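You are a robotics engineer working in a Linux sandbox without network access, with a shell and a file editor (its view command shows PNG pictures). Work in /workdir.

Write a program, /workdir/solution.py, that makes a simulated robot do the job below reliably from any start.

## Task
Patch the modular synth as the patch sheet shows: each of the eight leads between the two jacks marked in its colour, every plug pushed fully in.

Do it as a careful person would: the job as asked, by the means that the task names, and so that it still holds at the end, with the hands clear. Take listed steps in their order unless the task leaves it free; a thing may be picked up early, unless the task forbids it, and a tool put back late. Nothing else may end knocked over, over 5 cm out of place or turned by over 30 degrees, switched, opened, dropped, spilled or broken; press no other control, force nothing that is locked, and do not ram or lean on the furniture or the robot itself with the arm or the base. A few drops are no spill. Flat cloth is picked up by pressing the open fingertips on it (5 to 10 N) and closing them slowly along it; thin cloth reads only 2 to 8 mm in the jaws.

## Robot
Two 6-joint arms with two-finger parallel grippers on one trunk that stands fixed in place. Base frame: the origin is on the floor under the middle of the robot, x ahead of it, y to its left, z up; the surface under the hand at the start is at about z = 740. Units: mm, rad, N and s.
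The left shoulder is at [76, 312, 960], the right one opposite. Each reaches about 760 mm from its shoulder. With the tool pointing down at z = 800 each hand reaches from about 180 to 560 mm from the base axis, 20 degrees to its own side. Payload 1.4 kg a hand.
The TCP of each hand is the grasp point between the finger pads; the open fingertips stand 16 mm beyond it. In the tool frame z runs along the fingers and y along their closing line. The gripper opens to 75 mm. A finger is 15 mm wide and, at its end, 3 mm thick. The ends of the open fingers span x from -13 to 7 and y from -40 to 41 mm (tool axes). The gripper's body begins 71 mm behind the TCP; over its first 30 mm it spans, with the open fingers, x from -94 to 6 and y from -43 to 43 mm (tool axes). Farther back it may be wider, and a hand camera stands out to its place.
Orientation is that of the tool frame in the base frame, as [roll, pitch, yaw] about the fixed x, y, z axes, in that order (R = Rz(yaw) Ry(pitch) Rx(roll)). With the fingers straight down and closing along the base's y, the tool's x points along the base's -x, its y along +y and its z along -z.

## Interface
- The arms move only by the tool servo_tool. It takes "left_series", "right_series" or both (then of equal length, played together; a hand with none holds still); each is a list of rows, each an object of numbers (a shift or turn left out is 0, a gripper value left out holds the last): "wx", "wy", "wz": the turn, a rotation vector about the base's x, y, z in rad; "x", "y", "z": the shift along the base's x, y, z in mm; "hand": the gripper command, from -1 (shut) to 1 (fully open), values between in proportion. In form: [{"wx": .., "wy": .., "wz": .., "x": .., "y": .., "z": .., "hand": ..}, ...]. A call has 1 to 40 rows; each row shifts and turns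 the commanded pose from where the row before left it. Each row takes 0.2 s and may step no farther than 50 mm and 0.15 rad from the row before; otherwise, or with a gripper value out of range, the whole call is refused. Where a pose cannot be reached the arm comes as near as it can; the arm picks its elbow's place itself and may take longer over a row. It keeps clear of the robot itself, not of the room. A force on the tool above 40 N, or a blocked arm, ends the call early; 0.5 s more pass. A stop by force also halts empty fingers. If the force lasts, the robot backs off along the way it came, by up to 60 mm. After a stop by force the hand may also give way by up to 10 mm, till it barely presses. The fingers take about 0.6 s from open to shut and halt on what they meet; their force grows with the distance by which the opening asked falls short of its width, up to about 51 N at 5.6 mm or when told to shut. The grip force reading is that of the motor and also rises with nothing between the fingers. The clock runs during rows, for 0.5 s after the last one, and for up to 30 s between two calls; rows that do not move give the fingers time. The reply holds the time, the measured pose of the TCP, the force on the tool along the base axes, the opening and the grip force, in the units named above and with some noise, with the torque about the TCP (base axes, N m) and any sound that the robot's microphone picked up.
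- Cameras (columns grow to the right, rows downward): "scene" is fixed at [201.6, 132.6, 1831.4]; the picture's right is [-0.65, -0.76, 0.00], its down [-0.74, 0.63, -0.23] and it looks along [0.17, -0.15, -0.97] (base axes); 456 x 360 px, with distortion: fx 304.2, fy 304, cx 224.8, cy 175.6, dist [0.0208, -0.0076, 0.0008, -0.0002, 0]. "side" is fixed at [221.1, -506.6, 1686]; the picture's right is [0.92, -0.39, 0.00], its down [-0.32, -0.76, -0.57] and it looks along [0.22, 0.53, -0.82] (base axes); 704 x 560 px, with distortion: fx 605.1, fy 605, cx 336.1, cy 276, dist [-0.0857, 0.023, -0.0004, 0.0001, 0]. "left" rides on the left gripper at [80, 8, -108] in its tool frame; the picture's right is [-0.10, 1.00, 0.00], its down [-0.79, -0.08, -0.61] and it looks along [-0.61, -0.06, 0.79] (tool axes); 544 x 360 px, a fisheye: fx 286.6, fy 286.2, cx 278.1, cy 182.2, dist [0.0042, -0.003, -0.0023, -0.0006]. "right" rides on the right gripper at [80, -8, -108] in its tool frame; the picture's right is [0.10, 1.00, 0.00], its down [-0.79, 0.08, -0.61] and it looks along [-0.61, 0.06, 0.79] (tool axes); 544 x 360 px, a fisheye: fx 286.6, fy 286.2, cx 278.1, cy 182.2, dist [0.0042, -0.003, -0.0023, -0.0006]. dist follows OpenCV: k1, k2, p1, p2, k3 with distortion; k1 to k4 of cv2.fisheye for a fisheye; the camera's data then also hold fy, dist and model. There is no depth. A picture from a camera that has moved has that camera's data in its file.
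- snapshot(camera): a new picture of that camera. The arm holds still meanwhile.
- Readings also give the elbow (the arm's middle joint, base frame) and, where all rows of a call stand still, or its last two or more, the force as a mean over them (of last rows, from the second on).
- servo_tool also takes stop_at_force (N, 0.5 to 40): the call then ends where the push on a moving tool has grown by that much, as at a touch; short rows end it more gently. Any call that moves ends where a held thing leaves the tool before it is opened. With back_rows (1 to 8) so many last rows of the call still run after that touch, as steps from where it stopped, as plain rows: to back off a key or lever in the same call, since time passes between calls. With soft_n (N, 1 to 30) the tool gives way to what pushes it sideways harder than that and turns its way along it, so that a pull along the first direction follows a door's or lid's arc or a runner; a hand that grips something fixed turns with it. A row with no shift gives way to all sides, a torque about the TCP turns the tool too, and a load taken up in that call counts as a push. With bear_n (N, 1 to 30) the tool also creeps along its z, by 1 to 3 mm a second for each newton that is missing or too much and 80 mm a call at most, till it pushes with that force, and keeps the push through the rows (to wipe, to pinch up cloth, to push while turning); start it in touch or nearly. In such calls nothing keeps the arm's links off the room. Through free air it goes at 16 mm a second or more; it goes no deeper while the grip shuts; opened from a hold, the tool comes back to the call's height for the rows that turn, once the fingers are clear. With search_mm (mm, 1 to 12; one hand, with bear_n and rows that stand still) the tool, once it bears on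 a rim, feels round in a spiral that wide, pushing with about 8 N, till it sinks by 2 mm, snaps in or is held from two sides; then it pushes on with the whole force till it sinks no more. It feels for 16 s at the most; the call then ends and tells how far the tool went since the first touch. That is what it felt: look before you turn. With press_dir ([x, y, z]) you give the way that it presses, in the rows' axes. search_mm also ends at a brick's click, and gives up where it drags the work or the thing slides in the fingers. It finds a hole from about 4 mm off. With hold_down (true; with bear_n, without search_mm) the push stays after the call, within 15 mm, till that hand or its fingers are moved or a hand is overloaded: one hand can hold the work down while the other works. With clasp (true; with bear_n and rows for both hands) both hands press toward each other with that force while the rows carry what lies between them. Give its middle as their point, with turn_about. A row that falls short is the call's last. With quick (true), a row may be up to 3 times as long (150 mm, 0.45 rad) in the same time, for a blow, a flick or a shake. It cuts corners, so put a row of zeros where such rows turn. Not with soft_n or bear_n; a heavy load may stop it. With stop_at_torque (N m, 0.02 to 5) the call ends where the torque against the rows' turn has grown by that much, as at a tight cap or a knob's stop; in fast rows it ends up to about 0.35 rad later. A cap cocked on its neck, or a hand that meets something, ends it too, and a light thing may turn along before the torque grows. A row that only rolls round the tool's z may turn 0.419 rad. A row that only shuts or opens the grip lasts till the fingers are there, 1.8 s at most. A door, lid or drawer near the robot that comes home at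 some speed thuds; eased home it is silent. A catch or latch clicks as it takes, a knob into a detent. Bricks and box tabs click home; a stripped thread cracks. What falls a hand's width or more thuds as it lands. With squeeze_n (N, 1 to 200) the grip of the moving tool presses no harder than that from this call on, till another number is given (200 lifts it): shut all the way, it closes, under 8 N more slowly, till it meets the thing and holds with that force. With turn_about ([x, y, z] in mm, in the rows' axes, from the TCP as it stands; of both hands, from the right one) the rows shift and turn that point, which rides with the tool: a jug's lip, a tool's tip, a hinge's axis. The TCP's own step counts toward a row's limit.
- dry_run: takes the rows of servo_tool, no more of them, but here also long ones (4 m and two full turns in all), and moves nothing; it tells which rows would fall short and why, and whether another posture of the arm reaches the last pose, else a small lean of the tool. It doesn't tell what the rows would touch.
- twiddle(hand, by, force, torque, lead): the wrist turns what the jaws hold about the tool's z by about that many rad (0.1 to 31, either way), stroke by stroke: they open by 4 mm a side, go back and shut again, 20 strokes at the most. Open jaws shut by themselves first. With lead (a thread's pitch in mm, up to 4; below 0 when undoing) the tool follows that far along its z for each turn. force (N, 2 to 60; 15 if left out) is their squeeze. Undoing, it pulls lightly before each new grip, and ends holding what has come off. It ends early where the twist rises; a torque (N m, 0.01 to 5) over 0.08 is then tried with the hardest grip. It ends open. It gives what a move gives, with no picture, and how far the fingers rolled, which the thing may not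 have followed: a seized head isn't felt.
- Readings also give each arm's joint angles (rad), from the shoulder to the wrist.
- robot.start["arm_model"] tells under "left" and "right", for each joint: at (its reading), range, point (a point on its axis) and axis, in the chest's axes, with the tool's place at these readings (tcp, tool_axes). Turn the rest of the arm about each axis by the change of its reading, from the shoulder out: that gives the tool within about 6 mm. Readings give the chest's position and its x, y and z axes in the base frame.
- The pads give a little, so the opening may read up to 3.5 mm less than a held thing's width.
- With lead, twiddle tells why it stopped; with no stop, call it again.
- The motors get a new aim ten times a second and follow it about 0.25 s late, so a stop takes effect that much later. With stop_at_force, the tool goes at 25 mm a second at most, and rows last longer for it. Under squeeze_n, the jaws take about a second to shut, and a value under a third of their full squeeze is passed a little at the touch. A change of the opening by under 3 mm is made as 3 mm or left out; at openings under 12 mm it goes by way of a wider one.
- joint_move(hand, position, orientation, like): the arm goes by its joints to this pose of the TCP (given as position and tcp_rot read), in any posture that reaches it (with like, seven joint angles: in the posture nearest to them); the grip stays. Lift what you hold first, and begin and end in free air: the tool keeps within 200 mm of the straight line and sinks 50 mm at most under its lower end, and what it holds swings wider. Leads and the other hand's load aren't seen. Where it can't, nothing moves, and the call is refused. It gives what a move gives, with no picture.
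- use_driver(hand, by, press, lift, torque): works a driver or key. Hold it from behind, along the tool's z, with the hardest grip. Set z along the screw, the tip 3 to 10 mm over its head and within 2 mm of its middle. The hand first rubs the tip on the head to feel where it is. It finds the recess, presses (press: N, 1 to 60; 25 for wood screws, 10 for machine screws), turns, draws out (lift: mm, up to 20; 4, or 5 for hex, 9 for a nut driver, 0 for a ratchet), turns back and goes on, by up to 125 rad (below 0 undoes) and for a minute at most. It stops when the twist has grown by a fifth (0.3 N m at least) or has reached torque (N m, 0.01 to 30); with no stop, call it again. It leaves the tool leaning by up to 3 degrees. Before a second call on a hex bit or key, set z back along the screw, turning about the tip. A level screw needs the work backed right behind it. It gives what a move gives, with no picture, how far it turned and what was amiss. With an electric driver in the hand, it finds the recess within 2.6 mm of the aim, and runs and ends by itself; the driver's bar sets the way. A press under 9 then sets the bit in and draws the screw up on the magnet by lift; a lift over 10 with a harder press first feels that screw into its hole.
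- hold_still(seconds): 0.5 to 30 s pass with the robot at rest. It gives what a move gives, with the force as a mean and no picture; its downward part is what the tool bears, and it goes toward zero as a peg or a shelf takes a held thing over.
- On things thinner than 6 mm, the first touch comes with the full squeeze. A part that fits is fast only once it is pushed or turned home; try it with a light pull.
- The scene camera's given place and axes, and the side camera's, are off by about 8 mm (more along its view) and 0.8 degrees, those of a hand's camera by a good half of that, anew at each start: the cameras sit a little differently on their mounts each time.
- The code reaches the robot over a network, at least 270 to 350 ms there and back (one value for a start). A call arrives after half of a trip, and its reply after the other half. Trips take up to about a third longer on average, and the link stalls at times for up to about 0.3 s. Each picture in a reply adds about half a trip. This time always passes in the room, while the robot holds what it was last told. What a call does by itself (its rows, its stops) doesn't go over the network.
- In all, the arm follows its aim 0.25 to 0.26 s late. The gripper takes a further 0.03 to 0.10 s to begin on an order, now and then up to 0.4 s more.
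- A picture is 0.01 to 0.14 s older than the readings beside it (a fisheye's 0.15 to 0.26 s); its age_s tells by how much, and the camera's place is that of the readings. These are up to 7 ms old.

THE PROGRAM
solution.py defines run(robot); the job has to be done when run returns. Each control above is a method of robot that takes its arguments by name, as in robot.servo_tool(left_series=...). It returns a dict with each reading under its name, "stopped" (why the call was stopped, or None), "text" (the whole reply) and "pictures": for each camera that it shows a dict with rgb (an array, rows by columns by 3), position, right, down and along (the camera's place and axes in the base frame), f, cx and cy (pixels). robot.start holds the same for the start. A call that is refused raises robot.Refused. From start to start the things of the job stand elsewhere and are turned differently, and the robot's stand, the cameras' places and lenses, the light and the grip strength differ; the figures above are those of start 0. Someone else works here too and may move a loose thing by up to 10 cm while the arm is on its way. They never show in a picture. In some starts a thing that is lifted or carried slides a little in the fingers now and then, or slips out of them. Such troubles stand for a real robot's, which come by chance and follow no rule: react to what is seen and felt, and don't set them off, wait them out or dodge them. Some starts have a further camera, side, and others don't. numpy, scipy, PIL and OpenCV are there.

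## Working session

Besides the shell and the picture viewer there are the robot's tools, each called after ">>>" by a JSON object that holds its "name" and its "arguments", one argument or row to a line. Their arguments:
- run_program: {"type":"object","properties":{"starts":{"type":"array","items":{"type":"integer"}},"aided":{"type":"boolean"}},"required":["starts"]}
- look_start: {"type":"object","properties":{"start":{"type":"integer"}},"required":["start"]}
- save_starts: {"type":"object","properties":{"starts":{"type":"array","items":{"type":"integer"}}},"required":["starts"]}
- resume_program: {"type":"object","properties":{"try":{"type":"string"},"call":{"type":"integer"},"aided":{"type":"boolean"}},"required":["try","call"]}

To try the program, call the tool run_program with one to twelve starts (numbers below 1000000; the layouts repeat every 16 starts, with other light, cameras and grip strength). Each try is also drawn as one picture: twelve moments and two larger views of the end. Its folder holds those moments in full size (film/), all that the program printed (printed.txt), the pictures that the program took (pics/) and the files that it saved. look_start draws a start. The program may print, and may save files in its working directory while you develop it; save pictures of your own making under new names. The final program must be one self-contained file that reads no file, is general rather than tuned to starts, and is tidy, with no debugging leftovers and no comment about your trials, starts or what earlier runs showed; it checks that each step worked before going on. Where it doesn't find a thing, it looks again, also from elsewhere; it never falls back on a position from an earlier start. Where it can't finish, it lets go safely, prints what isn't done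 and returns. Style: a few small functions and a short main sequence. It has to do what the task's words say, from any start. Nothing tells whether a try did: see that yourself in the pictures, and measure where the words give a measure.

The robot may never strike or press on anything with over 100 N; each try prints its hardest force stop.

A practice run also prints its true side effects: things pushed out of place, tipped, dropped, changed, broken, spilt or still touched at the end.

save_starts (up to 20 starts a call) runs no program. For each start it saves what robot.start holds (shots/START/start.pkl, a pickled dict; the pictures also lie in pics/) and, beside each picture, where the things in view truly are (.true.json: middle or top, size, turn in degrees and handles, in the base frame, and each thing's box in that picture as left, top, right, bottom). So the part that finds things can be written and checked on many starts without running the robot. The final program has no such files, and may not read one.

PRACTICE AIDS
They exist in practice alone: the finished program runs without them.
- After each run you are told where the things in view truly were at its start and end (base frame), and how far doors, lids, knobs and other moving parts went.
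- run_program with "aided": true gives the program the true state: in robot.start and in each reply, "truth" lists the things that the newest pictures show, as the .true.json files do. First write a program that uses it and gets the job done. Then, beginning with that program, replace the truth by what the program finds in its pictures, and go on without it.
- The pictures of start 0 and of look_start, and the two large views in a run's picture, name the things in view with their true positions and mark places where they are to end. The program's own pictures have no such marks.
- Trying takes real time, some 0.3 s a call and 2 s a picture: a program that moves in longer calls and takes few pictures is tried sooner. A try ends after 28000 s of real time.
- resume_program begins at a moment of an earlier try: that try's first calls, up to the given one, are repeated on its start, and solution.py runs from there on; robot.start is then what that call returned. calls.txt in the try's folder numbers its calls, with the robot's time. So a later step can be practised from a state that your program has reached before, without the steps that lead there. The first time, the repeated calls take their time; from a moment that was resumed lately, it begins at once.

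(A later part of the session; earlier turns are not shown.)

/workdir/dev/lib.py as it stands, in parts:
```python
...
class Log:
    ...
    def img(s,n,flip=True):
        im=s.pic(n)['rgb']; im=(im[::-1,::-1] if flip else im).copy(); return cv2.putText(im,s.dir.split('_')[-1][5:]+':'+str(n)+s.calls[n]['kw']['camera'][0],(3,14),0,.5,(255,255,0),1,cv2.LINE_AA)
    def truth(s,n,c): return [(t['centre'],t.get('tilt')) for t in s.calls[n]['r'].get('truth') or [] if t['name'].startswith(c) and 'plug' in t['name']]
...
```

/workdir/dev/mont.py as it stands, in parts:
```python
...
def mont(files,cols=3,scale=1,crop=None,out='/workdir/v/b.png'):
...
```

>>> {"name": "run_program", "arguments": {
  "starts": [0,1,2,3,4,5,6,8],
  "aided": true
}}

```text
start 0: the program ran to its end; ended at 108 s after 63 calls; force stops 0; side effects: patch orange a is still touched; patch orange is still touched; picture: runs/017_start0/film.png
truly, at the start (base frame, mm): red synth lead middle [517.0, 327.0, 742.0]; red patch plug middle [497.0, 227.0, 745.0], turned -174.0 degrees; red patch plug middle [537.0, 226.0, 745.0], turned -9.0 degrees; orange synth lead middle [568.0, -351.0, 743.0]; orange patch plug middle [593.0, -254.0, 745.0], turned 154.0 degrees; orange patch plug middle [628.0, -268.0, 745.0], turned 154.0 degrees; yellow synth lead middle [360.0, -310.0, 743.0]; yellow patch plug middle [340.0, -208.0, 745.0], turned -125.0 degrees; yellow patch plug middle [378.0, -211.0, 745.0], turned -178.0 degrees; green synth lead middle [374.0, 250.0, 744.0]; green patch plug middle [379.0, 148.0, 745.0], turned -155.0 degrees; green patch plug middle [417.0, 160.0, 745.0], turned 19.0 degrees; blue synth lead middle [582.0, 378.0, 742.0]; blue patch plug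 middle [587.0, 276.0, 745.0], turned 2.0 degrees; blue patch plug middle [626.0, 286.0, 745.0], turned -5.0 degrees; purple synth lead middle [349.0, -211.0, 742.0]
truly, at the end (base frame, mm): red synth lead middle [517.0, 327.0, 742.0]; red patch plug middle [497.0, 227.0, 745.0], turned -174.0 degrees; red patch plug middle [537.0, 226.0, 745.0], turned -9.0 degrees; orange synth lead middle [465.0, -89.0, 788.0]; orange patch plug middle [502.0, -64.0, 823.0], turned 11.0 degrees; orange patch plug middle [472.0, -203.0, 746.0], turned 32.0 degrees; yellow synth lead middle [360.0, -310.0, 743.0]; yellow patch plug middle [340.0, -208.0, 745.0], turned -125.0 degrees; yellow patch plug middle [378.0, -211.0, 745.0], turned -178.0 degrees; green synth lead middle [374.0, 250.0, 744.0]; green patch plug middle [379.0, 148.0, 745.0], turned -155.0 degrees; green patch plug middle [417.0, 160.0, 745.0], turned 19.0 degrees; blue synth lead middle [582.0, 378.0, 742.0]; blue patch plug middle [587.0, 276.0, 745.0], turned 2.0 degrees; blue patch plug middle [626.0, 286.0, 745.0], turned -5.0 degrees; purple synth lead middle [349.0, -211.0, 742.0]

start 1: the program crashed; ended at 67 s after 36 calls; force stops 0; side effects: none; picture: runs/017_start1/film.png
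truly, at the start (base frame, mm): red synth lead middle [487.0, 323.0, 742.0]; red patch plug middle [499.0, 222.0, 745.0], turned -156.0 degrees; red patch plug middle [537.0, 234.0, 745.0], turned 9.0 degrees; orange synth lead middle [574.0, -416.0, 742.0]; orange patch plug middle [586.0, -314.0, 745.0], turned 171.0 degrees; orange patch plug middle [624.0, -326.0, 745.0], turned -153.0 degrees; yellow synth lead middle [315.0, -401.0, 742.0]; yellow patch plug middle [339.0, -302.0, 745.0], turned 161.0 degrees; yellow patch plug middle [376.0, -319.0, 745.0], turned -131.0 degrees; green synth lead middle [412.0, 207.0, 742.0]; green patch plug middle [378.0, 108.0, 745.0], turned 5.0 degrees; green patch plug middle [417.0, 113.0, 745.0], turned -167.0 degrees; blue synth lead middle [644.0, 313.0, 742.0]; blue patch plug middle [586.0, 228.0, 745.0], turned -36.0 degrees; blue patch plug middle [622.0, 213.0, 745.0], turned -43.0 degrees; purple synth lead middle [424.0, -318.0, 742.0]
truly, at the end (base frame, mm): red synth lead middle [487.0, 323.0, 742.0]; red patch plug middle [499.0, 222.0, 745.0], turned -156.0 degrees; red patch plug middle [537.0, 234.0, 745.0], turned 9.0 degrees; orange synth lead middle [574.0, -416.0, 742.0]; orange patch plug middle [586.0, -314.0, 745.0], turned 171.0 degrees; orange patch plug middle [624.0, -326.0, 745.0], turned -153.0 degrees; yellow synth lead middle [315.0, -401.0, 742.0]; yellow patch plug middle [339.0, -302.0, 745.0], turned 161.0 degrees; yellow patch plug middle [376.0, -319.0, 745.0], turned -131.0 degrees; green synth lead middle [412.0, 207.0, 742.0]; green patch plug middle [378.0, 108.0, 745.0], turned 5.0 degrees; green patch plug middle [417.0, 113.0, 745.0], turned -167.0 degrees; blue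 synth lead middle [644.0, 313.0, 742.0]; blue patch plug middle [586.0, 228.0, 745.0], turned -36.0 degrees; blue patch plug middle [622.0, 213.0, 745.0], turned -43.0 degrees; purple synth lead middle [424.0, -318.0, 742.0]
Traceback (most recent call last):
  File "solution.py", line 882, in run
    try: _run(Proxy(robot))
         ~~~~^^^^^^^^^^^^^^
  File "solution.py", line 829, in run
    slant = take_lying(bench, arm, c, plug[0], plug[1]); rec('held', colour=c, slant=slant, hand=h)
  File "solution.py", line 807, in take_lying
    raise Setback('the plug is no longer there')
<run_path>.Setback: the plug is no longer there

start 2: the program ran to its end; ended at 103 s after 63 calls; force stops 0; side effects: patch yellow a is still touched; picture: runs/017_start2/film.png
truly, at the start (base frame, mm): red synth lead middle [486.0, 377.0, 742.0]; red patch plug middle [500.0, 275.0, 745.0], turned -154.0 degrees; red patch plug middle [538.0, 289.0, 745.0], turned 10.0 degrees; orange synth lead middle [588.0, -379.0, 743.0]; orange patch plug middle [585.0, -278.0, 745.0], turned 174.0 degrees; orange patch plug middle [623.0, -281.0, 745.0], turned 172.0 degrees; yellow synth lead middle [346.0, -294.0, 742.0]; yellow patch plug middle [339.0, -192.0, 745.0], turned -179.0 degrees; yellow patch plug middle [379.0, -197.0, 745.0], turned -143.0 degrees; green synth lead middle [335.0, 237.0, 742.0]; green patch plug middle [332.0, 135.0, 745.0], turned -13.0 degrees; green patch plug middle [371.0, 142.0, 745.0], turned -158.0 degrees; blue synth lead middle [663.0, 370.0, 742.0]; blue patch plug middle [605.0, 286.0, 745.0], turned -36.0 degrees; blue patch plug middle [641.0, 270.0, 745.0], turned -43.0 degrees; purple synth lead middle [408.0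, -317.0, 742.0]
truly, at the end (base frame, mm): red synth lead middle [486.0, 377.0, 742.0]; red patch plug middle [500.0, 275.0, 745.0], turned -154.0 degrees; red patch plug middle [538.0, 289.0, 745.0], turned 10.0 degrees; orange synth lead middle [588.0, -379.0, 743.0]; orange patch plug middle [585.0, -278.0, 745.0], turned 174.0 degrees; orange patch plug middle [623.0, -281.0, 745.0], turned 172.0 degrees; yellow synth lead middle [527.0, -46.0, 817.0]; yellow patch plug middle [504.0, -64.0, 822.0], turned 16.0 degrees; yellow patch plug middle [420.0, -74.0, 755.0], turned -22.0 degrees; green synth lead middle [335.0, 237.0, 742.0]; green patch plug middle [332.0, 135.0, 745.0], turned -13.0 degrees; green patch plug middle [371.0, 142.0, 745.0], turned -158.0 degrees; blue synth lead middle [663.0, 370.0, 742.0]; blue patch plug middle [605.0, 286.0, 745.0], turned -36.0 degrees; blue patch plug middle [641.0, 270.0, 745.0], turned -43.0 degrees; purple synth lead middle [408.0, -317.0, 742.0]

start 3: the program ran to its end; ended at 104 s after 64 calls; force stops 0; side effects: patch blue a is still touched; picture: runs/017_start3/film.png
truly, at the start (base frame, mm): red synth lead middle [546.0, 420.0, 743.0]; red patch plug middle [515.0, 321.0, 745.0], turned 173.0 degrees; red patch plug middle [556.0, 320.0, 745.0], turned -49.0 degrees; orange synth lead middle [602.0, -328.0, 742.0]; orange patch plug middle [587.0, -228.0, 745.0], turned 177.0 degrees; orange patch plug middle [626.0, -228.0, 745.0], turned 177.0 degrees; yellow synth lead middle [391.0, -196.0, 742.0]; yellow patch plug middle [388.0, -93.0, 745.0], turned 179.0 degrees; yellow patch plug middle [427.0, -100.0, 745.0], turned -145.0 degrees; green synth lead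 middle [371.0, 277.0, 742.0]; green patch plug middle [334.0, 182.0, 745.0], turned -21.0 degrees; green patch plug middle [373.0, 174.0, 745.0], turned 178.0 degrees; blue synth lead middle [595.0, 388.0, 744.0]; blue patch plug middle [585.0, 287.0, 745.0], turned -175.0 degrees; blue patch plug middle [625.0, 289.0, 745.0], turned -174.0 degrees; purple synth lead middle [324.0, -172.0, 742.0]
truly, at the end (base frame, mm): red synth lead middle [467.0, 192.0, 826.0]; red patch plug middle [397.0, 233.0, 760.0], turned 91.0 degrees; red patch plug middle [403.0, 177.0, 758.0], turned 110.0 degrees; orange synth lead middle [602.0, -328.0, 742.0]; orange patch plug middle [587.0, -228.0, 745.0], turned 177.0 degrees; orange patch plug middle [626.0, -228.0, 745.0], turned 177.0 degrees; yellow synth lead middle [391.0, -196.0, 742.0]; yellow patch plug middle [388.0, -93.0, 745.0], turned 179.0 degrees; yellow patch plug middle [427.0, -100.0, 745.0], turned -145.0 degrees; green synth lead middle [371.0, 277.0, 742.0]; green patch plug middle [334.0, 182.0, 745.0], turned -10.0 degrees; green patch plug middle [372.0, 175.0, 745.0], turned 170.0 degrees; blue synth lead middle [522.0, 186.0, 860.0]; blue patch plug middle [503.0, 108.0, 821.0], turned 163.0 degrees; blue patch plug middle [518.0, 234.0, 760.0], turned -112.0 degrees; purple synth lead middle [324.0, -172.0, 742.0]

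start 4: the program ran to its end; ended at 104 s after 64 calls; force stops 0; side effects: patch pink b is still touched; picture: runs/017_start4/film.png
truly, at the start (base frame, mm): red synth lead middle [507.0, 469.0, 742.0]; red patch plug middle [508.0, 366.0, 745.0], turned -161.0 degrees; red patch plug middle [547.0, 375.0, 745.0], turned 3.0 degrees; orange synth lead middle [612.0, -246.0, 742.0]; orange patch plug middle [626.0, -144.0, 745.0], turned 170.0 degrees; orange patch plug middle [664.0, -157.0, 745.0], turned -154.0 degrees; yellow synth lead middle [317.0, -260.0, 742.0]; yellow patch plug middle [326.0, -158.0, 745.0], turned 173.0 degrees; yellow patch plug middle [364.0, -169.0, 745.0], turned -108.0 degrees; green synth lead middle [462.0, 310.0, 742.0]; green patch plug middle [391.0, 238.0, 745.0], turned -56.0 degrees; green patch plug middle [424.0, 215.0, 745.0], turned 155.0 degrees; blue synth lead middle [629.0, 480.0, 742.0]; blue patch plug middle [610.0, 379.0, 745.0], turned -11.0 degrees; blue patch plug middle [650.0, 380.0, 745.0], turned -18.0 degrees; purple synth lead middle [424.0, -117.0, 742.0]
truly, at the end (base frame, mm): red synth lead middle [507.0, 469.0, 742.0]; red patch plug middle [508.0, 366.0, 745.0], turned -161.0 degrees; red patch plug middle [547.0, 375.0, 745.0], turned 3.0 degrees; orange synth lead middle [612.0, -246.0, 742.0]; orange patch plug middle [626.0, -144.0, 745.0], turned 170.0 degrees; orange patch plug middle [664.0, -157.0, 745.0], turned -154.0 degrees; yellow synth lead middle [317.0, -260.0, 742.0]; yellow patch plug middle [326.0, -158.0, 745.0], turned 173.0 degrees; yellow patch plug middle [364.0, -169.0, 745.0], turned -108.0 degrees; green synth lead middle [462.0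, 310.0, 742.0]; green patch plug middle [391.0, 238.0, 745.0], turned -56.0 degrees; green patch plug middle [424.0, 215.0, 745.0], turned 155.0 degrees; blue synth lead middle [629.0, 480.0, 742.0]; blue patch plug middle [610.0, 379.0, 745.0], turned -11.0 degrees; blue patch plug middle [650.0, 380.0, 745.0], turned -18.0 degrees; purple synth lead middle [424.0, -117.0, 742.0]

start 5: the program ran to its end; ended at 111 s after 64 calls; force stops 0; side effects: none; picture: runs/017_start5/film.png
truly, at the start (base frame, mm): red synth lead middle [441.0, 232.0, 742.0]; red patch plug middle [391.0, 143.0, 745.0], turned 169.0 degrees; red patch plug middle [429.0, 130.0, 745.0], turned -27.0 degrees; orange synth lead middle [687.0, -337.0, 742.0]; orange patch plug middle [686.0, -234.0, 745.0], turned 179.0 degrees; orange patch plug middle [725.0, -241.0, 745.0], turned -145.0 degrees; yellow synth lead middle [410.0, -382.0, 742.0]; yellow patch plug middle [350.0, -299.0, 745.0], turned -66.0 degrees; yellow patch plug middle [386.0, -282.0, 745.0], turned -135.0 degrees; green synth lead middle [518.0, 368.0, 745.0]; green patch plug middle [492.0, 271.0, 745.0], turned -96.0 degrees; green patch plug middle [505.0, 270.0, 745.0], turned -99.0 degrees; blue synth lead middle [541.0, 356.0, 742.0]; blue patch plug middle [589.0, 262.0, 745.0], turned 34.0 degrees; blue patch plug middle [603.0, 284.0, 745.0], turned -152.0 degrees; purple synth lead middle [352.0, -266.0, 742.0]
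truly, at the end (base frame, mm): red synth lead middle [441.0, 231.0, 742.0]; red patch plug middle [392.0, 142.0, 745.0], turned -18.0 degrees; red patch plug middle [429.0, 130.0, 745.0], turned -18.0 degrees; orange synth lead middle [687.0, -337.0, 742.0]; orange patch plug middle [686.0, -234.0, 745.0], turned 179.0 degrees; orange patch plug middle [725.0, -241.0, 745.0], turned -145.0 degrees; yellow synth lead middle [410.0, -382.0, 742.0]; yellow patch plug middle [350.0, -299.0, 745.0], turned -66.0 degrees; yellow patch plug middle [386.0, -282.0, 745.0], turned -135.0 degrees; green synth lead middle [518.0, 368.0, 745.0]; green patch plug middle [492.0, 271.0, 745.0], turned -96.0 degrees; green patch plug middle [505.0, 270.0, 745.0], turned -99.0 degrees; blue synth lead middle [541.0, 356.0, 742.0]; blue patch plug middle [589.0, 262.0, 745.0], turned 34.0 degrees; blue patch plug middle [603.0, 284.0, 745.0], turned -152.0 degrees; purple synth lead middle [352.0, -266.0, 742.0]

start 6: the program ran to its end; ended at 105 s after 64 calls; force stops 0; side effects: patch green b is still touched; picture: runs/017_start6/film.png
truly, at the start (base frame, mm): red synth lead middle [586.0, 291.0, 742.0]; red patch plug middle [561.0, 192.0, 745.0], turned -176.0 degrees; red patch plug middle [601.0, 190.0, 745.0], turned -12.0 degrees; orange synth lead middle [595.0, -390.0, 742.0]; orange patch plug middle [640.0, -299.0, 745.0], turned -75.0 degrees; orange patch plug middle [671.0, -322.0, 745.0], turned 146.0 degrees; yellow synth lead middle [435.0, -263.0, 742.0]; yellow patch plug middle [398.0, -168.0, 745.0], turned -160.0 degrees; yellow patch plug middle [438.0, -161.0, 745.0], turned -131.0 degrees; green synth lead middle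 [523.0, 274.0, 742.0]; green patch plug middle [482.0, 181.0, 745.0], turned -35.0 degrees; green patch plug middle [521.0, 172.0, 745.0], turned -180.0 degrees; blue synth lead middle [664.0, 214.0, 742.0]; blue patch plug middle [646.0, 113.0, 745.0], turned -12.0 degrees; blue patch plug middle [686.0, 114.0, 745.0], turned -19.0 degrees; purple synth lead middle [452.0, -379.0, 743.0]
truly, at the end (base frame, mm): red synth lead middle [585.0, 292.0, 742.0]; red patch plug middle [558.0, 193.0, 745.0], turned 179.0 degrees; red patch plug middle [601.0, 190.0, 745.0], turned -3.0 degrees; orange synth lead middle [595.0, -390.0, 742.0]; orange patch plug middle [640.0, -299.0, 745.0], turned -75.0 degrees; orange patch plug middle [671.0, -322.0, 745.0], turned 146.0 degrees; yellow synth lead middle [435.0, -263.0, 742.0]; yellow patch plug middle [398.0, -168.0, 745.0], turned -160.0 degrees; yellow patch plug middle [438.0, -161.0, 745.0], turned -131.0 degrees; green synth lead middle [530.0, 64.0, 825.0]; green patch plug middle [427.0, 50.0, 756.0], turned 134.0 degrees; green patch plug middle [503.0, 16.0, 822.0], turned 160.0 degrees; blue synth lead middle [664.0, 214.0, 742.0]; blue patch plug middle [646.0, 113.0, 745.0], turned -12.0 degrees; blue patch plug middle [686.0, 114.0, 745.0], turned -19.0 degrees; purple synth lead middle [452.0, -379.0, 743.0]

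start 8: the program ran to its end; ended at 102 s after 64 calls; force stops 0; side effects: none; picture: runs/017_start8/film.png
truly, at the start (base frame, mm): red synth lead middle [593.0, 281.0, 743.0]; red patch plug middle [551.0, 188.0, 745.0], turned -13.0 degrees; red patch plug middle [588.0, 179.0, 745.0], turned -13.0 degrees; orange synth lead middle [692.0, -367.0, 742.0]; orange patch plug middle [636.0, -282.0, 745.0], turned -149.0 degrees; orange patch plug middle [673.0, -267.0, 745.0], turned -113.0 degrees; yellow synth lead middle [354.0, -263.0, 742.0]; yellow patch plug middle [381.0, -164.0, 745.0], turned -28.0 degrees; yellow patch plug middle [417.0, -183.0, 745.0], turned -27.0 degrees; green synth lead middle [393.0, 219.0, 743.0]; green patch plug middle [368.0, 121.0, 745.0], turned -11.0 degrees; green patch plug middle [408.0, 120.0, 745.0], turned -175.0 degrees; blue synth lead middle [622.0, 305.0, 743.0]; blue patch plug middle [654.0, 207.0, 745.0], turned -77.0 degrees; blue patch plug middle [672.0, 220.0, 745.0], turned 19.0 degrees; purple synth lead middle [516.0, -386.0, 742.0]
truly, at the end (base frame, mm): red synth lead middle [594.0, 281.0, 743.0]; red patch plug middle [551.0, 188.0, 745.0], turned -13.0 degrees; red patch plug middle [588.0, 179.0, 745.0], turned -13.0 degrees; orange synth lead middle [692.0, -367.0, 742.0]; orange patch plug middle [636.0, -282.0, 745.0], turned -149.0 degrees; orange patch plug middle [673.0, -267.0, 745.0], turned -113.0 degrees; yellow synth lead middle [354.0, -263.0, 742.0]; yellow patch plug middle [381.0, -164.0, 745.0], turned -28.0 degrees; yellow patch plug middle [417.0, -183.0, 745.0], turned -27.0 degrees; green synth lead middle [393.0, 219.0, 743.0]; green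 patch plug middle [368.0, 121.0, 745.0], turned -11.0 degrees; green patch plug middle [408.0, 120.0, 745.0], turned -175.0 degrees; blue synth lead middle [622.0, 305.0, 743.0]; blue patch plug middle [655.0, 207.0, 745.0], turned -47.0 degrees; blue patch plug middle [673.0, 220.0, 745.0], turned 21.0 degrees; purple synth lead middle [516.0, -386.0, 742.0]
```

```bash
cd /workdir; for s in 0 1 5 8 3; do echo == $s; cut -c1-230 runs/017_start$s/notes.txt | grep -v '^  '; done; for s in 2 4 6; do echo == $s; grep -E 'sheet|take|lying|touch|down|opening|hover|end' runs/017_start$s/notes.txt | cut -c1-200; done
```

```text
== 0
[11 20s] synth [548.64  -3.73 792.5 ] -7.23 [array([ 0.02, -0.01,  0.01, -0.01,  0.04,  0.01]), array([ 0.02, -0.04,  0.05, -0.05,  0.02,  0.02])]
[15 26s] sheet [778.16 -34.43 915.23] True
[33 62s] red [(array([496., 228.]), -89, np.float64(0.84)), (array([536., 228.]), -89, np.float64(0.83))] [(np.float64(0.0), 'left'), (np.float64(0.0), 'left')]
[33 62s] yellow [(array([ 377., -215.]), 93, np.float64(0.83)), (array([ 338., -213.]), 92, np.float64(0.8))] [(np.float64(0.0), 'right'), (np.float64(0.0), 'right')]
[33 62s] green [(array([415., 162.]), -71, np.float64(0.81)), (array([377., 149.]), -70, np.float64(0.8))] [(np.float64(0.7), 'left')]
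[33 62s] blue [(array([586., 279.]), -74, np.float64(0.93)), (array([625., 289.]), -74, np.float64(0.88))] [(np.float64(0.0), 'left'), (np.float64(1.8), 'left')]
[33 62s] purple [(array([ 368., -112.]), 90, np.float64(0.9)), (array([ 327., -112.]), 90, np.float64(0.9))] [(np.float64(0.0), 'right'), (np.float64(0.0), 'right')]
[33 62s] pink [(array([355., 260.]), -101, np.float64(0.95)), (array([394., 252.]), -97, np.float64(0.91))] [(np.float64(0.0), 'left'), (np.float64(0.0), 'left')]
[33 62s] black [(array([ 496., -277.]), 117, np.float64(0.83)), (array([ 516., -268.]), 123, np.float64(0.76))] [(np.float64(1.6), 'right'), (np.float64(3.2), 'right')]
[33 62s] orange [(array([ 595., -256.]), 64, np.float64(0.84)), (array([ 631., -270.]), 63, np.float64(0.81))] [(np.float64(0.3), 'right'), (np.float64(0.4), 'right')]
[33 62s] take orange right
[35 69s] lying 50 [(array([ 0.98, -0.65,  0.  ]), np.float64(1.0), np.float64(0.88)), (array([ -6.8 , -15.19,   0.  ]), np.float64(170.7), np.float64(0.49))]
[37 71s] lying 18 [(array([-0.  , -0.27,  0.  ]), np.float64(1.1), np.float64(0.98)), (array([-3.97, -9.82,  0.  ]), np.float64(171.5), np.float64(0.57))]
[39 74s] touch [-0.03  0.22  8.99] [ 2.8 -0.9  0.4]
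[40 74s] down [(array([-6.09,  0.32, 19.32]), np.float64(0.99))]
[41 77s] opening 8.3
[44 79s] [([592.0, -254.0, 785.0], 90), ([628.0, -268.0, 745.0], 90)]
[49 92s] [([379.0, -36.0, 994.0], 5), ([486.0, -184.0, 788.0], 36)]
[52 96s] [([381.0, -49.0, 852.0], 5), ([475.0, -190.0, 749.0], 82)]
[55 100s] [([505.0, -69.0, 849.0], 5), ([474.0, -199.0, 746.0], 81)]
[56 100s] hover 226 [ 3.2  -4.86 29.43]
[58 103s] hover 228 [-1.06 -2.95 12.58]
[60 105s] hover 224 [ 0.06 -0.24  6.17]
[62 107s] hover 223 [-1.18  0.3   3.52]
[63 107s] [([502.0, -64.0, 823.0], 6), ([472.0, -202.0, 746.0], 83)]
[63 107s] end real 131.56
== 1
[11 19s] synth [537.36 -63.13 792.5 ] -7.87 [array([-0.01,  0.08, -0.11,  0.12,  0.01, -0.01]), array([ 0.01, -0.03,  0.03, -0.02,  0.01, -0.04])]
[15 25s] sheet [794.18  56.25 916.28] True
[33 58s] red [(array([499., 221.]), -72, np.float64(0.84)), (array([537., 233.]), -72, np.float64(0.83))] [(np.float64(0.0), 'left'), (np.float64(0.0), 'left')]
[33 58s] yellow [(array([ 339., -305.]), 65, np.float64(0.79)), (array([ 375., -323.]), 64, np.float64(0.76))] [(np.float64(0.0), 'right'), (np.float64(0.0), 'right')]
[33 58s] green [(array([417., 115.]), -83, np.float64(0.79)), (array([378., 110.]), -82, np.float64(0.78))] [(np.float64(0.3), 'left'), (np.float64(0.5), 'left')]
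[33 58s] blue [(array([587., 229.]), -112, np.float64(0.93)), (array([624., 214.]), -113, np.float64(0.88))] []
[33 58s] purple [(array([ 367., -239.]), 112, np.float64(0.88)), (array([ 404., -223.]), 112, np.float64(0.84))] [(np.float64(0.0), 'right'), (np.float64(1.5), 'right')]
[33 58s] pink [(array([353., 231.]), -90, np.float64(0.98)), (array([392., 230.]), -92, np.float64(0.95))] [(np.float64(0.0), 'left'), (np.float64(0.0), 'left')]
[33 58s] black [(array([ 538., -330.]), 82, np.float64(0.79)), (array([ 498., -324.]), 82, np.float64(0.69))] [(np.float64(0.0), 'right'), (np.float64(0.0), 'right')]
[33 58s] orange [(array([ 591., -323.]), 71, np.float64(0.82)), (array([ 630., -336.]), 73, np.float64(0.78))] [(np.float64(0.0), 'right'), (np.float64(2.8), 'right')]
[33 58s] take pink left
[36 66s] lying 50 []
[36 66s] Traceback (most recent call last):
<run_path>.Setback: the plug is no longer there

[36 66s] end real 48.89
== 5
[11 20s] synth [540.94  14.08 792.5 ] 1.73 [array([ 0.01,  0.  , -0.01,  0.01,  0.04,  0.03]), array([ 0.02, -0.02,  0.01, -0.  ,  0.04, -0.02])]
[16 33s] sheet [792.13  44.71 912.5 ] True
[33 64s] red [(array([391., 144.]), -107, np.float64(0.88)), (array([429., 132.]), -108, np.float64(0.88))] [(np.float64(0.0), 'left')]
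[33 64s] yellow [(array([ 350., -300.]), 114, np.float64(0.79)), (array([ 386., -283.]), 114, np.float64(0.78))] [(np.float64(0.0), 'right'), (np.float64(0.0), 'right')]
[33 64s] green [(array([494., 272.]), -93, np.float64(0.78)), (array([506., 271.]), -112, np.float64(0.76))] [(np.float64(0.0), 'left'), (np.float64(1.4), 'left')]
[33 64s] blue [(array([604., 286.]), -66, np.float64(0.92)), (array([590., 264.]), -55, np.float64(0.92))] [(np.float64(0.0), 'left')]
[33 64s] purple [(array([ 344., -166.]), 79, np.float64(0.9)), (array([ 384., -173.]), 81, np.float64(0.86))] [(np.float64(0.0), 'right'), (np.float64(0.0), 'right')]
[33 64s] pink [(array([409., 249.]), -91, np.float64(0.99)), (array([452., 249.]), -94, np.float64(0.98))] [(np.float64(0.0), 'left'), (np.float64(0.0), 'left')]
[33 64s] black [(array([ 520., -227.]), 73, np.float64(0.77)), (array([ 559., -238.]), 73, np.float64(0.76))] [(np.float64(0.0), 'right'), (np.float64(0.0), 'right')]
[33 64s] orange [(array([ 685., -239.]), 79, np.float64(0.75)), (array([ 724., -246.]), 78, np.float64(0.69))] []
[33 64s] take red left
[36 73s] lying 50 [(array([ 0.84, -1.36,  0.  ]), np.float64(0.7), np.float64(1.0)), (array([4.87, 8.59, 0.  ]), np.float64(172.1), np.float64(0.58))]
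[38 75s] lying 18 [(array([0.15, 0.12, 0.  ]), np.float64(1.0), np.float64(1.0)), (array([4.01, 9.31, 0.  ]), np.float64(171.7), np.float64(0.59))]
[40 78s] touch [ 0.75 -0.79  9.2 ] [0.9 1.2 0.8]
[41 78s] down [(array([-6.07,  1.19, 20.7 ]), np.float64(1.0)), (array([-13.82,   0.55,  14.76]), np.float64(0.6))]
[42 80s] opening 0.0
[45 82s] [([392.0, 142.0, 745.0], 90), ([429.0, 130.0, 745.0], 90)]
[50 95s] [([392.0, 142.0, 745.0], 90), ([429.0, 130.0, 745.0], 90)]
[53 99s] [([392.0, 142.0, 745.0], 90), ([429.0, 130.0, 745.0], 90)]
[56 103s] [([392.0, 142.0, 745.0], 90), ([429.0, 130.0, 745.0], 90)]
[57 103s] hover 230 [ 0.71 -2.87 28.94]
[59 106s] hover 230 [-1.34  0.71 15.59]
[61 108s] hover 225 [-0.62  1.66  5.57]
[63 110s] hover 225 [0.62 0.51 2.79]
[64 110s] [([392.0, 142.0, 745.0], 90), ([429.0, 130.0, 745.0], 90)]
[64 110s] end real 81.69
== 8
[11 17s] synth [541.87 -50.38 792.5 ] -8.32 [array([-0.  ,  0.05, -0.08,  0.09,  0.  , -0.05]), array([ 0.02, -0.08,  0.1 , -0.09,  0.02,  0.03])]
[15 23s] sheet [815.48  15.95 920.8 ] True
[33 56s] red [(array([552., 187.]), -102, np.float64(0.87)), (array([590., 179.]), -102, np.float64(0.85))] [(np.float64(1.6), 'left'), (np.float64(3.8), 'left')]
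[33 56s] yellow [(array([ 379., -169.]), 63, np.float64(0.8)), (array([ 415., -187.]), 63, np.float64(0.76))] []
[33 56s] green [(array([369., 120.]), -91, np.float64(0.78)), (array([409., 121.]), -89, np.float64(0.75))] [(np.float64(0.0), 'left'), (np.float64(0.0), 'left')]
[33 56s] blue [(array([656., 207.]), -67, np.float64(0.77)), (array([674., 220.]), -67, np.float64(0.75))] [(np.float64(0.6), 'left'), (np.float64(2.6), 'left')]
[33 56s] black [(array([ 562., -297.]), 85, np.float64(0.81)), (array([ 602., -296.]), 83, np.float64(0.76))] [(np.float64(0.4), 'right'), (np.float64(2.5), 'right')]
[33 56s] pink [(array([452., 190.]), -106, np.float64(0.94)), (array([318., -76.]), -35, np.float64(0.55))] [(np.float64(0.0), 'left')]
[33 56s] purple [(array([ 485., -294.]), 98, np.float64(0.88)), (array([ 519., -292.]), 98, np.float64(0.84))] [(np.float64(0.0), 'right'), (np.float64(0.5), 'right')]
[33 56s] orange [(array([ 642., -291.]), 112, np.float64(0.81)), (array([ 680., -276.]), 113, np.float64(0.77))] []
[33 56s] take blue left
[36 66s] lying 50 [(array([ 0.48, -1.6 ,  0.  ]), np.float64(0.1), np.float64(0.86)), (array([18.45, 11.3 ,  0.  ]), np.float64(3.6), np.float64(0.65))]
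[38 68s] lying 18 [(array([9.02, 0.39, 0.  ]), np.float64(1.1), np.float64(0.76))]
[40 71s] touch [ 1.26 -0.11 10.65] [-3.5 -0.4 -0.1]
[41 71s] down [(array([-6.53, -0.53, 21.62]), np.float64(1.0))]
[42 73s] opening 0.0
[45 75s] [([655.0, 207.0, 745.0], 87), ([673.0, 220.0, 745.0], 90)]
[50 88s] [([655.0, 207.0, 745.0], 87), ([673.0, 220.0, 745.0], 90)]
[53 91s] [([655.0, 207.0, 745.0], 87), ([673.0, 220.0, 745.0], 90)]
[56 95s] [([655.0, 207.0, 745.0], 87), ([673.0, 220.0, 745.0], 90)]
[57 95s] hover 233 [-1.85 -7.09 35.91]
[59 98s] hover 230 [-1.23 -1.14 15.07]
[61 99s] hover 221 [-2.05 -0.45  5.32]
[63 101s] hover 222 [-0.39  2.09  1.97]
[64 101s] [([655.0, 207.0, 745.0], 87), ([673.0, 220.0, 745.0], 90)]
[64 101s] end real 73.72
== 3
[11 17s] synth [537.9   41.15 792.5 ] -3.06 [array([-0.01, -0.02,  0.02, -0.01, -0.01,  0.05]), array([ 0.  ,  0.02, -0.04,  0.05,  0.  , -0.05])]
[16 28s] sheet [781.62  91.98 913.48] True
[33 57s] red [(array([514., 325.]), -97, np.float64(0.8)), (array([555., 323.]), -98, np.float64(0.78))] [(np.float64(0.9), 'left'), (np.float64(2.7), 'left')]
[33 57s] yellow [(array([384., -94.]), 80, np.float64(0.78)), (array([ 423., -108.]), 80, np.float64(0.74))] [(np.float64(0.6), 'right')]
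[33 57s] green [(array([333., 185.]), -100, np.float64(0.81)), (array([373., 178.]), -99, np.float64(0.77))] [(np.float64(0.0), 'left'), (np.float64(0.0), 'left')]
[33 57s] blue [(array([585., 292.]), -84, np.float64(0.92)), (array([625., 294.]), -83, np.float64(0.84))] [(np.float64(1.5), 'left'), (np.float64(3.8), 'left')]
[33 57s] purple [(array([311., -72.]), 84, np.float64(0.87)), (array([351., -76.]), 84, np.float64(0.84))] []
[33 57s] pink [(array([420., 280.]), -120, np.float64(0.94)), (array([386., 300.]), -119, np.float64(0.94))] [(np.float64(0.3), 'left'), (np.float64(0.0), 'left')]
[33 57s] black [(array([ 508., -230.]), 101, np.float64(0.84)), (array([ 545., -227.]), 99, np.float64(0.83))] [(np.float64(0.0), 'right'), (np.float64(0.7), 'right')]
[33 57s] orange [(array([ 589., -229.]), 86, np.float64(0.83)), (array([ 629., -229.]), 86, np.float64(0.81))] [(np.float64(1.0), 'right'), (np.float64(3.7), 'right')]
[33 57s] take blue left
[36 67s] lying 50 [(array([ 0.53, -1.68,  0.  ]), np.float64(0.6), np.float64(0.99)), (array([0.14, 8.79, 0.  ]), np.float64(171.4), np.float64(0.59))]
[38 69s] lying 18 [(array([0.14, 0.01, 0.  ]), np.float64(1.2), np.float64(1.0)), (array([-1.21, 10.16,  0.  ]), np.float64(172.7), np.float64(0.59))]
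[40 72s] touch [ 1.91  0.52 10.1 ] [-3.6 -0.7  1.4]
[41 72s] down [(array([-5.69,  2.47, 21.27]), np.float64(1.0))]
[42 74s] opening 8.6
[45 76s] [([588.0, 288.0, 780.0], 90), ([625.0, 289.0, 745.0], 90)]
[50 89s] [([376.0, 117.0, 979.0], 5), ([487.0, 232.0, 761.0], 24)]
[53 93s] [([382.0, 117.0, 848.0], 4), ([511.0, 233.0, 760.0], 29)]
[56 97s] [([502.0, 112.0, 847.0], 4), ([517.0, 234.0, 760.0], 30)]
[57 97s] hover 225 [-0.29  2.62 30.27]
[59 100s] hover 221 [-1.41  2.85 13.68]
[61 102s] hover 218 [-0.17 -1.57  5.88]
[63 103s] hover 209 [-0.04 -1.5   4.28]
[64 103s] [([503.0, 108.0, 821.0], 5), ([518.0, 234.0, 760.0], 30)]
[64 103s] end real 124.77
== 2
[16 28s] sheet [774.73 -33.25 918.01] True
[33 58s] take yellow right
[35 65s] lying 50 [(array([0.61, 1.87, 0.  ]), np.float64(0.7), np.float64(0.94)), (array([ -0.82, -14.45,   0.  ]), np.float64(172.5), np.float64(0.5))]
[37 67s] lying 18 [(array([ 0.37, -0.4 ,  0.  ]), np.float64(0.3), np.float64(0.99))]
[39 71s] touch [-0.19  0.08  5.06] [ 0.8 -0.4 -1.2]
[40 71s] down [(array([-3.82,  0.78, 16.75]), np.float64(0.99))]
[41 72s] opening 8.6
[56 95s] hover 229 [ 0.03 -3.45 30.88]
[58 98s] hover 227 [-0.5  -0.56 14.71]
[60 100s] hover 221 [-0.01 -0.82  4.58]
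[62 101s] hover 222 [ 0.75 -0.12  4.51]
[63 101s] end real 104.9
== 4
[16 27s] sheet [792.31 144.26 915.03] True
[33 57s] take pink left
[36 66s] lying 50 [(array([-2.23,  0.43,  0.  ]), np.float64(2.6), np.float64(0.87)), (array([-0.28, 16.99,  0.  ]), np.float64(175.7), np.float64(0.45))]
[38 68s] lying 18 [(array([-0.31,  0.59,  0.  ]), np.float64(1.6), np.float64(1.0))]
[40 72s] touch [-0.25 -0.41  5.57] [-0.9  0.1 -0.6]
[41 72s] down [(array([-5.22, -0.42, 16.29]), np.float64(1.0))]
[42 74s] opening 8.4
[57 97s] hover 219 [ 0.22  6.77 21.08]
[59 99s] hover 218 [ 0.26  2.62 15.3 ]
[61 101s] hover 213 [-1.67 -0.83  4.18]
[63 103s] hover 214 [ 0.09 -1.    3.68]
[64 103s] end real 103.96
== 6
[15 24s] sheet [833.96   9.55 913.51] True
[33 58s] take green left
[36 68s] lying 50 [(array([-1.22, -5.91,  0.  ]), np.float64(0.6), np.float64(0.99)), (array([2.54, 7.36, 0.  ]), np.float64(176.0), np.float64(0.56))]
[38 70s] lying 18 [(array([-0.74,  0.4 ,  0.  ]), np.float64(0.3), np.float64(1.0)), (array([ 1.08, 10.8 ,  0.  ]), np.float64(173.2), np.float64(0.59))]
[40 73s] touch [ 0.76 -0.87 10.63] [-2.7 -0.6  0.9]
[41 73s] down [(array([-7.98,  0.4 , 20.51]), np.float64(0.99))]
[42 75s] opening 8.7
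[57 97s] hover 228 [ 1.16  0.67 29.98]
[59 100s] hover 222 [-1.04  2.31 13.39]
[61 102s] hover 218 [0.65 0.4  5.92]
[63 104s] hover 214 [ 0.56 -0.58  3.73]
[64 104s] end real 108.88
```

```bash
cd /workdir/dev; python - <<'E'
from lib import *
ims=[]
for r in ('17:0','17:5','17:6','17:1'):
    L=Log(r); ns=[n for n in L.looks if L.looks[n]['caller'] in('sight','run')][:5]
    print(r,[(n,int(L.looks[n]['met']),L.looks[n]['moved'].round(1).tolist()) for n in ns])
    for n in L.calls:
        c=L.calls[n]
        if 'stop_at_force' in c['kw']:
            h=[k for k in c['kw'] if 'series' in k][0][:-7]; print('   ',c['r']['stopped'][:40],[ (L.calls[m]['r'][h+'_position'],L.calls[m]['r'][h+'_force']) for m in(n-1,n,n+2)])
    ims+=[L.img(n,False) for n in (ns[:1]+ns[2:3]+ns[4:5])]
mont(ims,3,1)
E
```

```text
17:0 [(35, 49, [2.8, -3.7, -0.0]), (37, 43, [0.3, -2.0, -0.8]), (40, 41, [0.6, 0.2, -0.5]), (42, 43, [-0.4, 0.9, 0.5]), (44, 53, [-0.8, -0.2, -0.2])]
    stopped in row 3 (right hand): the force [([592.5, -257.3, 760.8], [-1.5, -0.5, 1.1]), ([592.8, -257.2, 757.1], [2.8, -0.9, 0.4]), ([593.9, -257.4, 757.9], [-1.9, 0.1, 0.6])]
17:5 [(36, 134, [-8.1, -0.2, -3.1]), (38, 90, [0.9, 0.4, 0.3]), (41, 76, [0.4, 0.8, 0.4]), (43, 80, [-0.0, -0.1, 0.2]), (45, 133, [-0.6, 0.5, -1.6])]
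    stopped in row 4 (left hand): the force  [([392.5, 150.5, 771.9], [-0.2, 0.2, 1.0]), ([392.7, 149.6, 768.9], [0.9, 1.2, 0.8]), ([393.3, 148.5, 769.9], [1.8, 0.8, 1.1])]
17:6 [(36, 0, [0.0, -0.0, 0.0]), (38, 0, [0.0, 0.0, 0.0]), (41, 0, [0.0, 0.0, 0.0]), (43, 0, [0.0, -0.0, 0.0]), (45, 36, [2.7, 3.4, -7.6])]
    stopped in row 3 (left hand): the force  [([522.4, 176.7, 763.6], [1.8, 0.3, -0.7]), ([521.8, 176.3, 760.4], [-2.7, -0.6, 0.9]), ([522.0, 176.4, 760.5], [0.2, 0.0, 0.5])]
17:1 [(36, 50, [-11.9, -5.3, 3.9])]
```

View /workdir/v/b.png

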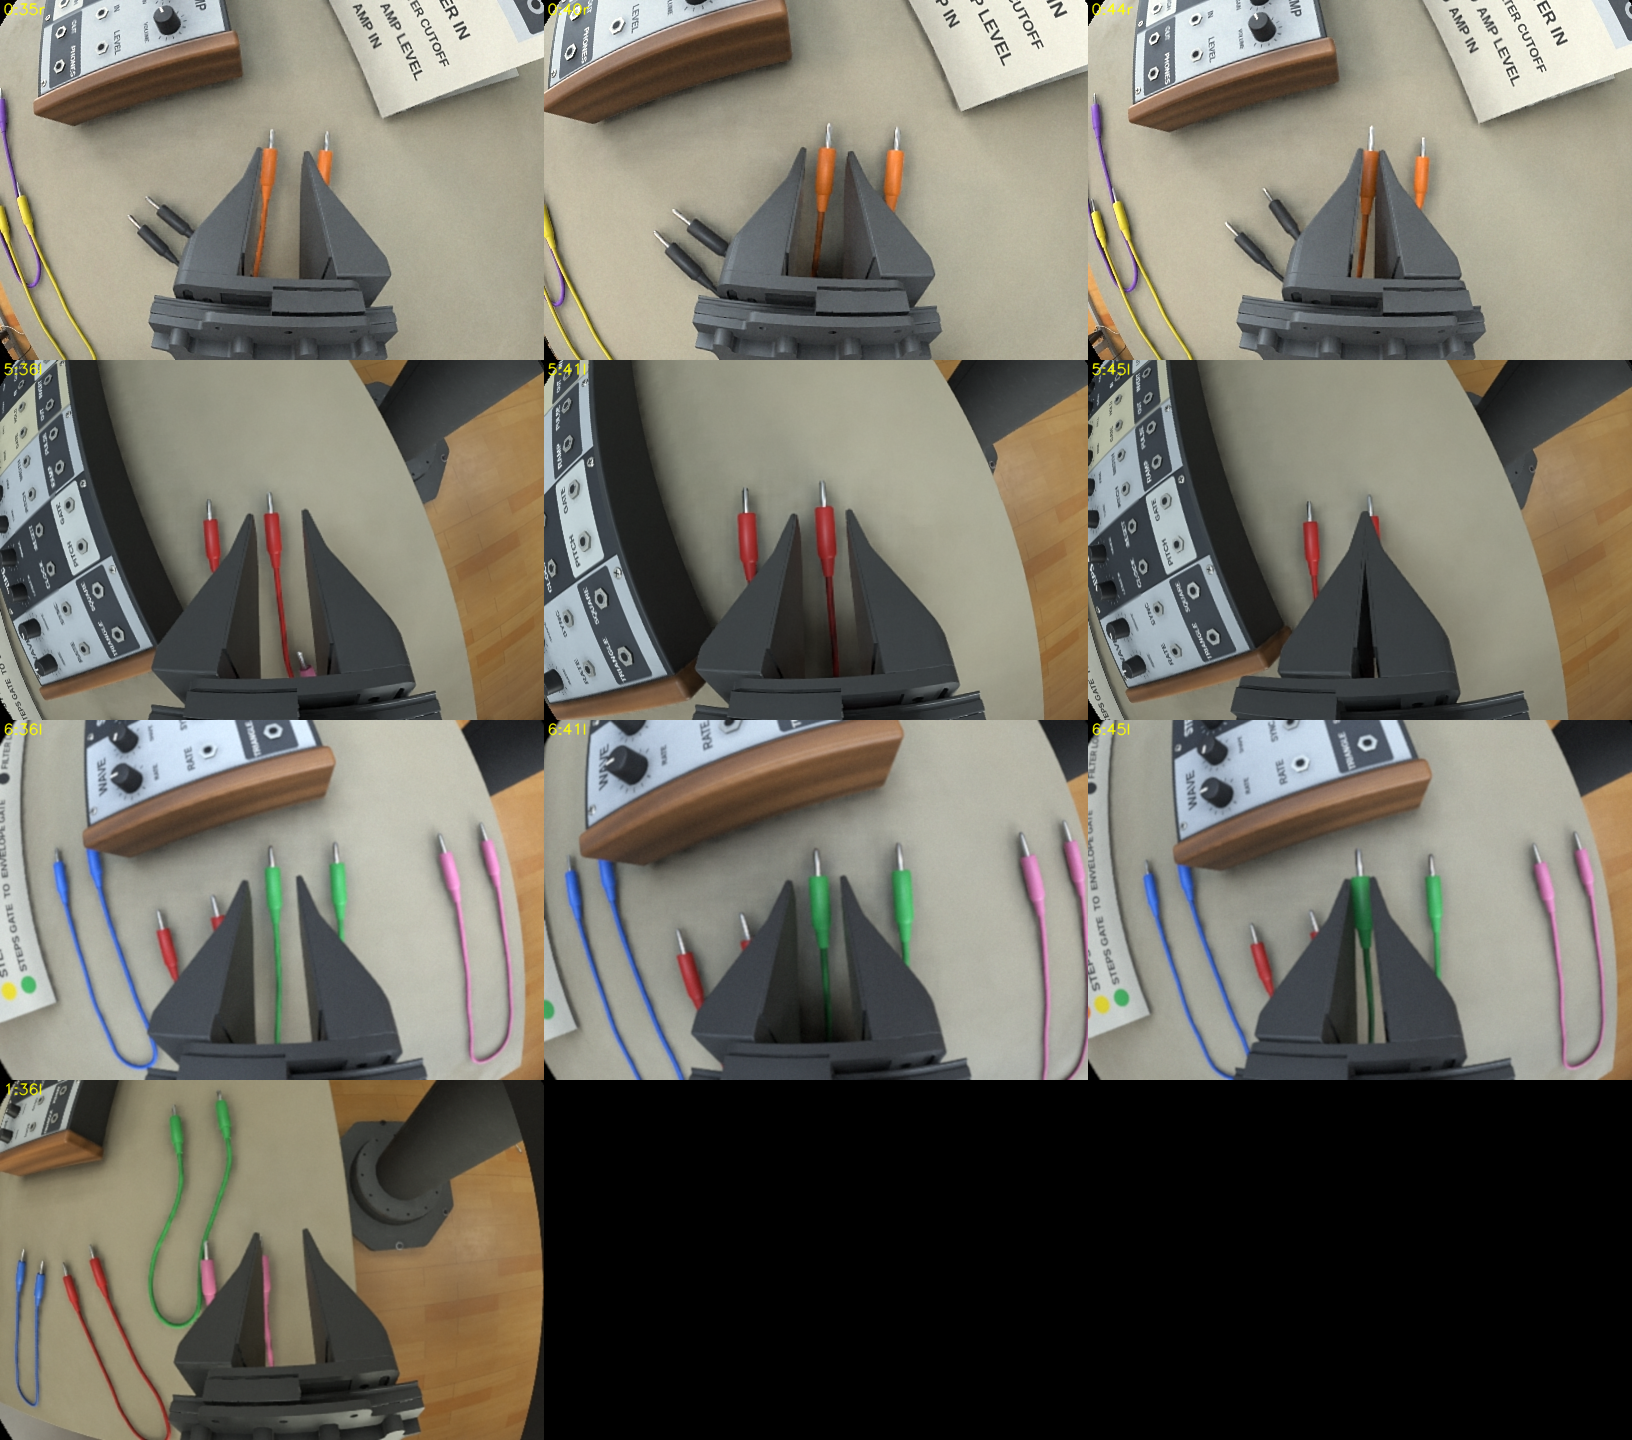

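```bash
cd /workdir/dev; python - <<'E'
from lib import *
ims=[]
for r in ('17:0','17:2','17:3','17:4','17:6'):
    L=Log(r); ns=[n for n in L.looks if L.looks[n]['caller'] in('run',)]
    ims+=[L.img(ns[i]) for i in (3,5,-1,-2)]
    c=[k for k in L.recs if k[0]=='held'][0][2]['colour']; print(r,c,[L.truth(ns[i],c) for i in(3,5,-1)])
mont(ims,4,.85)
E
```

```text
17:0 orange [[([379.0, -36.0, 994.0], 5), ([486.0, -184.0, 788.0], 36)], [([381.0, -49.0, 852.0], 5), ([475.0, -190.0, 749.0], 82)], [([502.0, -64.0, 823.0], 6), ([472.0, -202.0, 746.0], 83)]]
17:2 yellow [[([373.0, -50.0, 980.0], 4), ([431.0, -90.0, 763.0], 11)], [([384.0, -55.0, 847.0], 4), ([429.0, -79.0, 754.0], 53)], [([504.0, -64.0, 822.0], 5), ([420.0, -74.0, 755.0], 52)]]
17:3 blue [[([376.0, 117.0, 979.0], 5), ([487.0, 232.0, 761.0], 24)], [([382.0, 117.0, 848.0], 4), ([511.0, 233.0, 760.0], 29)], [([503.0, 108.0, 821.0], 5), ([518.0, 234.0, 760.0], 30)]]
17:4 pink [[], [], []]
17:6 green [[([422.0, 57.0, 763.0], 4), ([374.0, 17.0, 980.0], 6)], [([431.0, 59.0, 758.0], 39), ([383.0, 23.0, 851.0], 5)], [([427.0, 50.0, 756.0], 47), ([503.0, 16.0, 822.0], 6)]]
```

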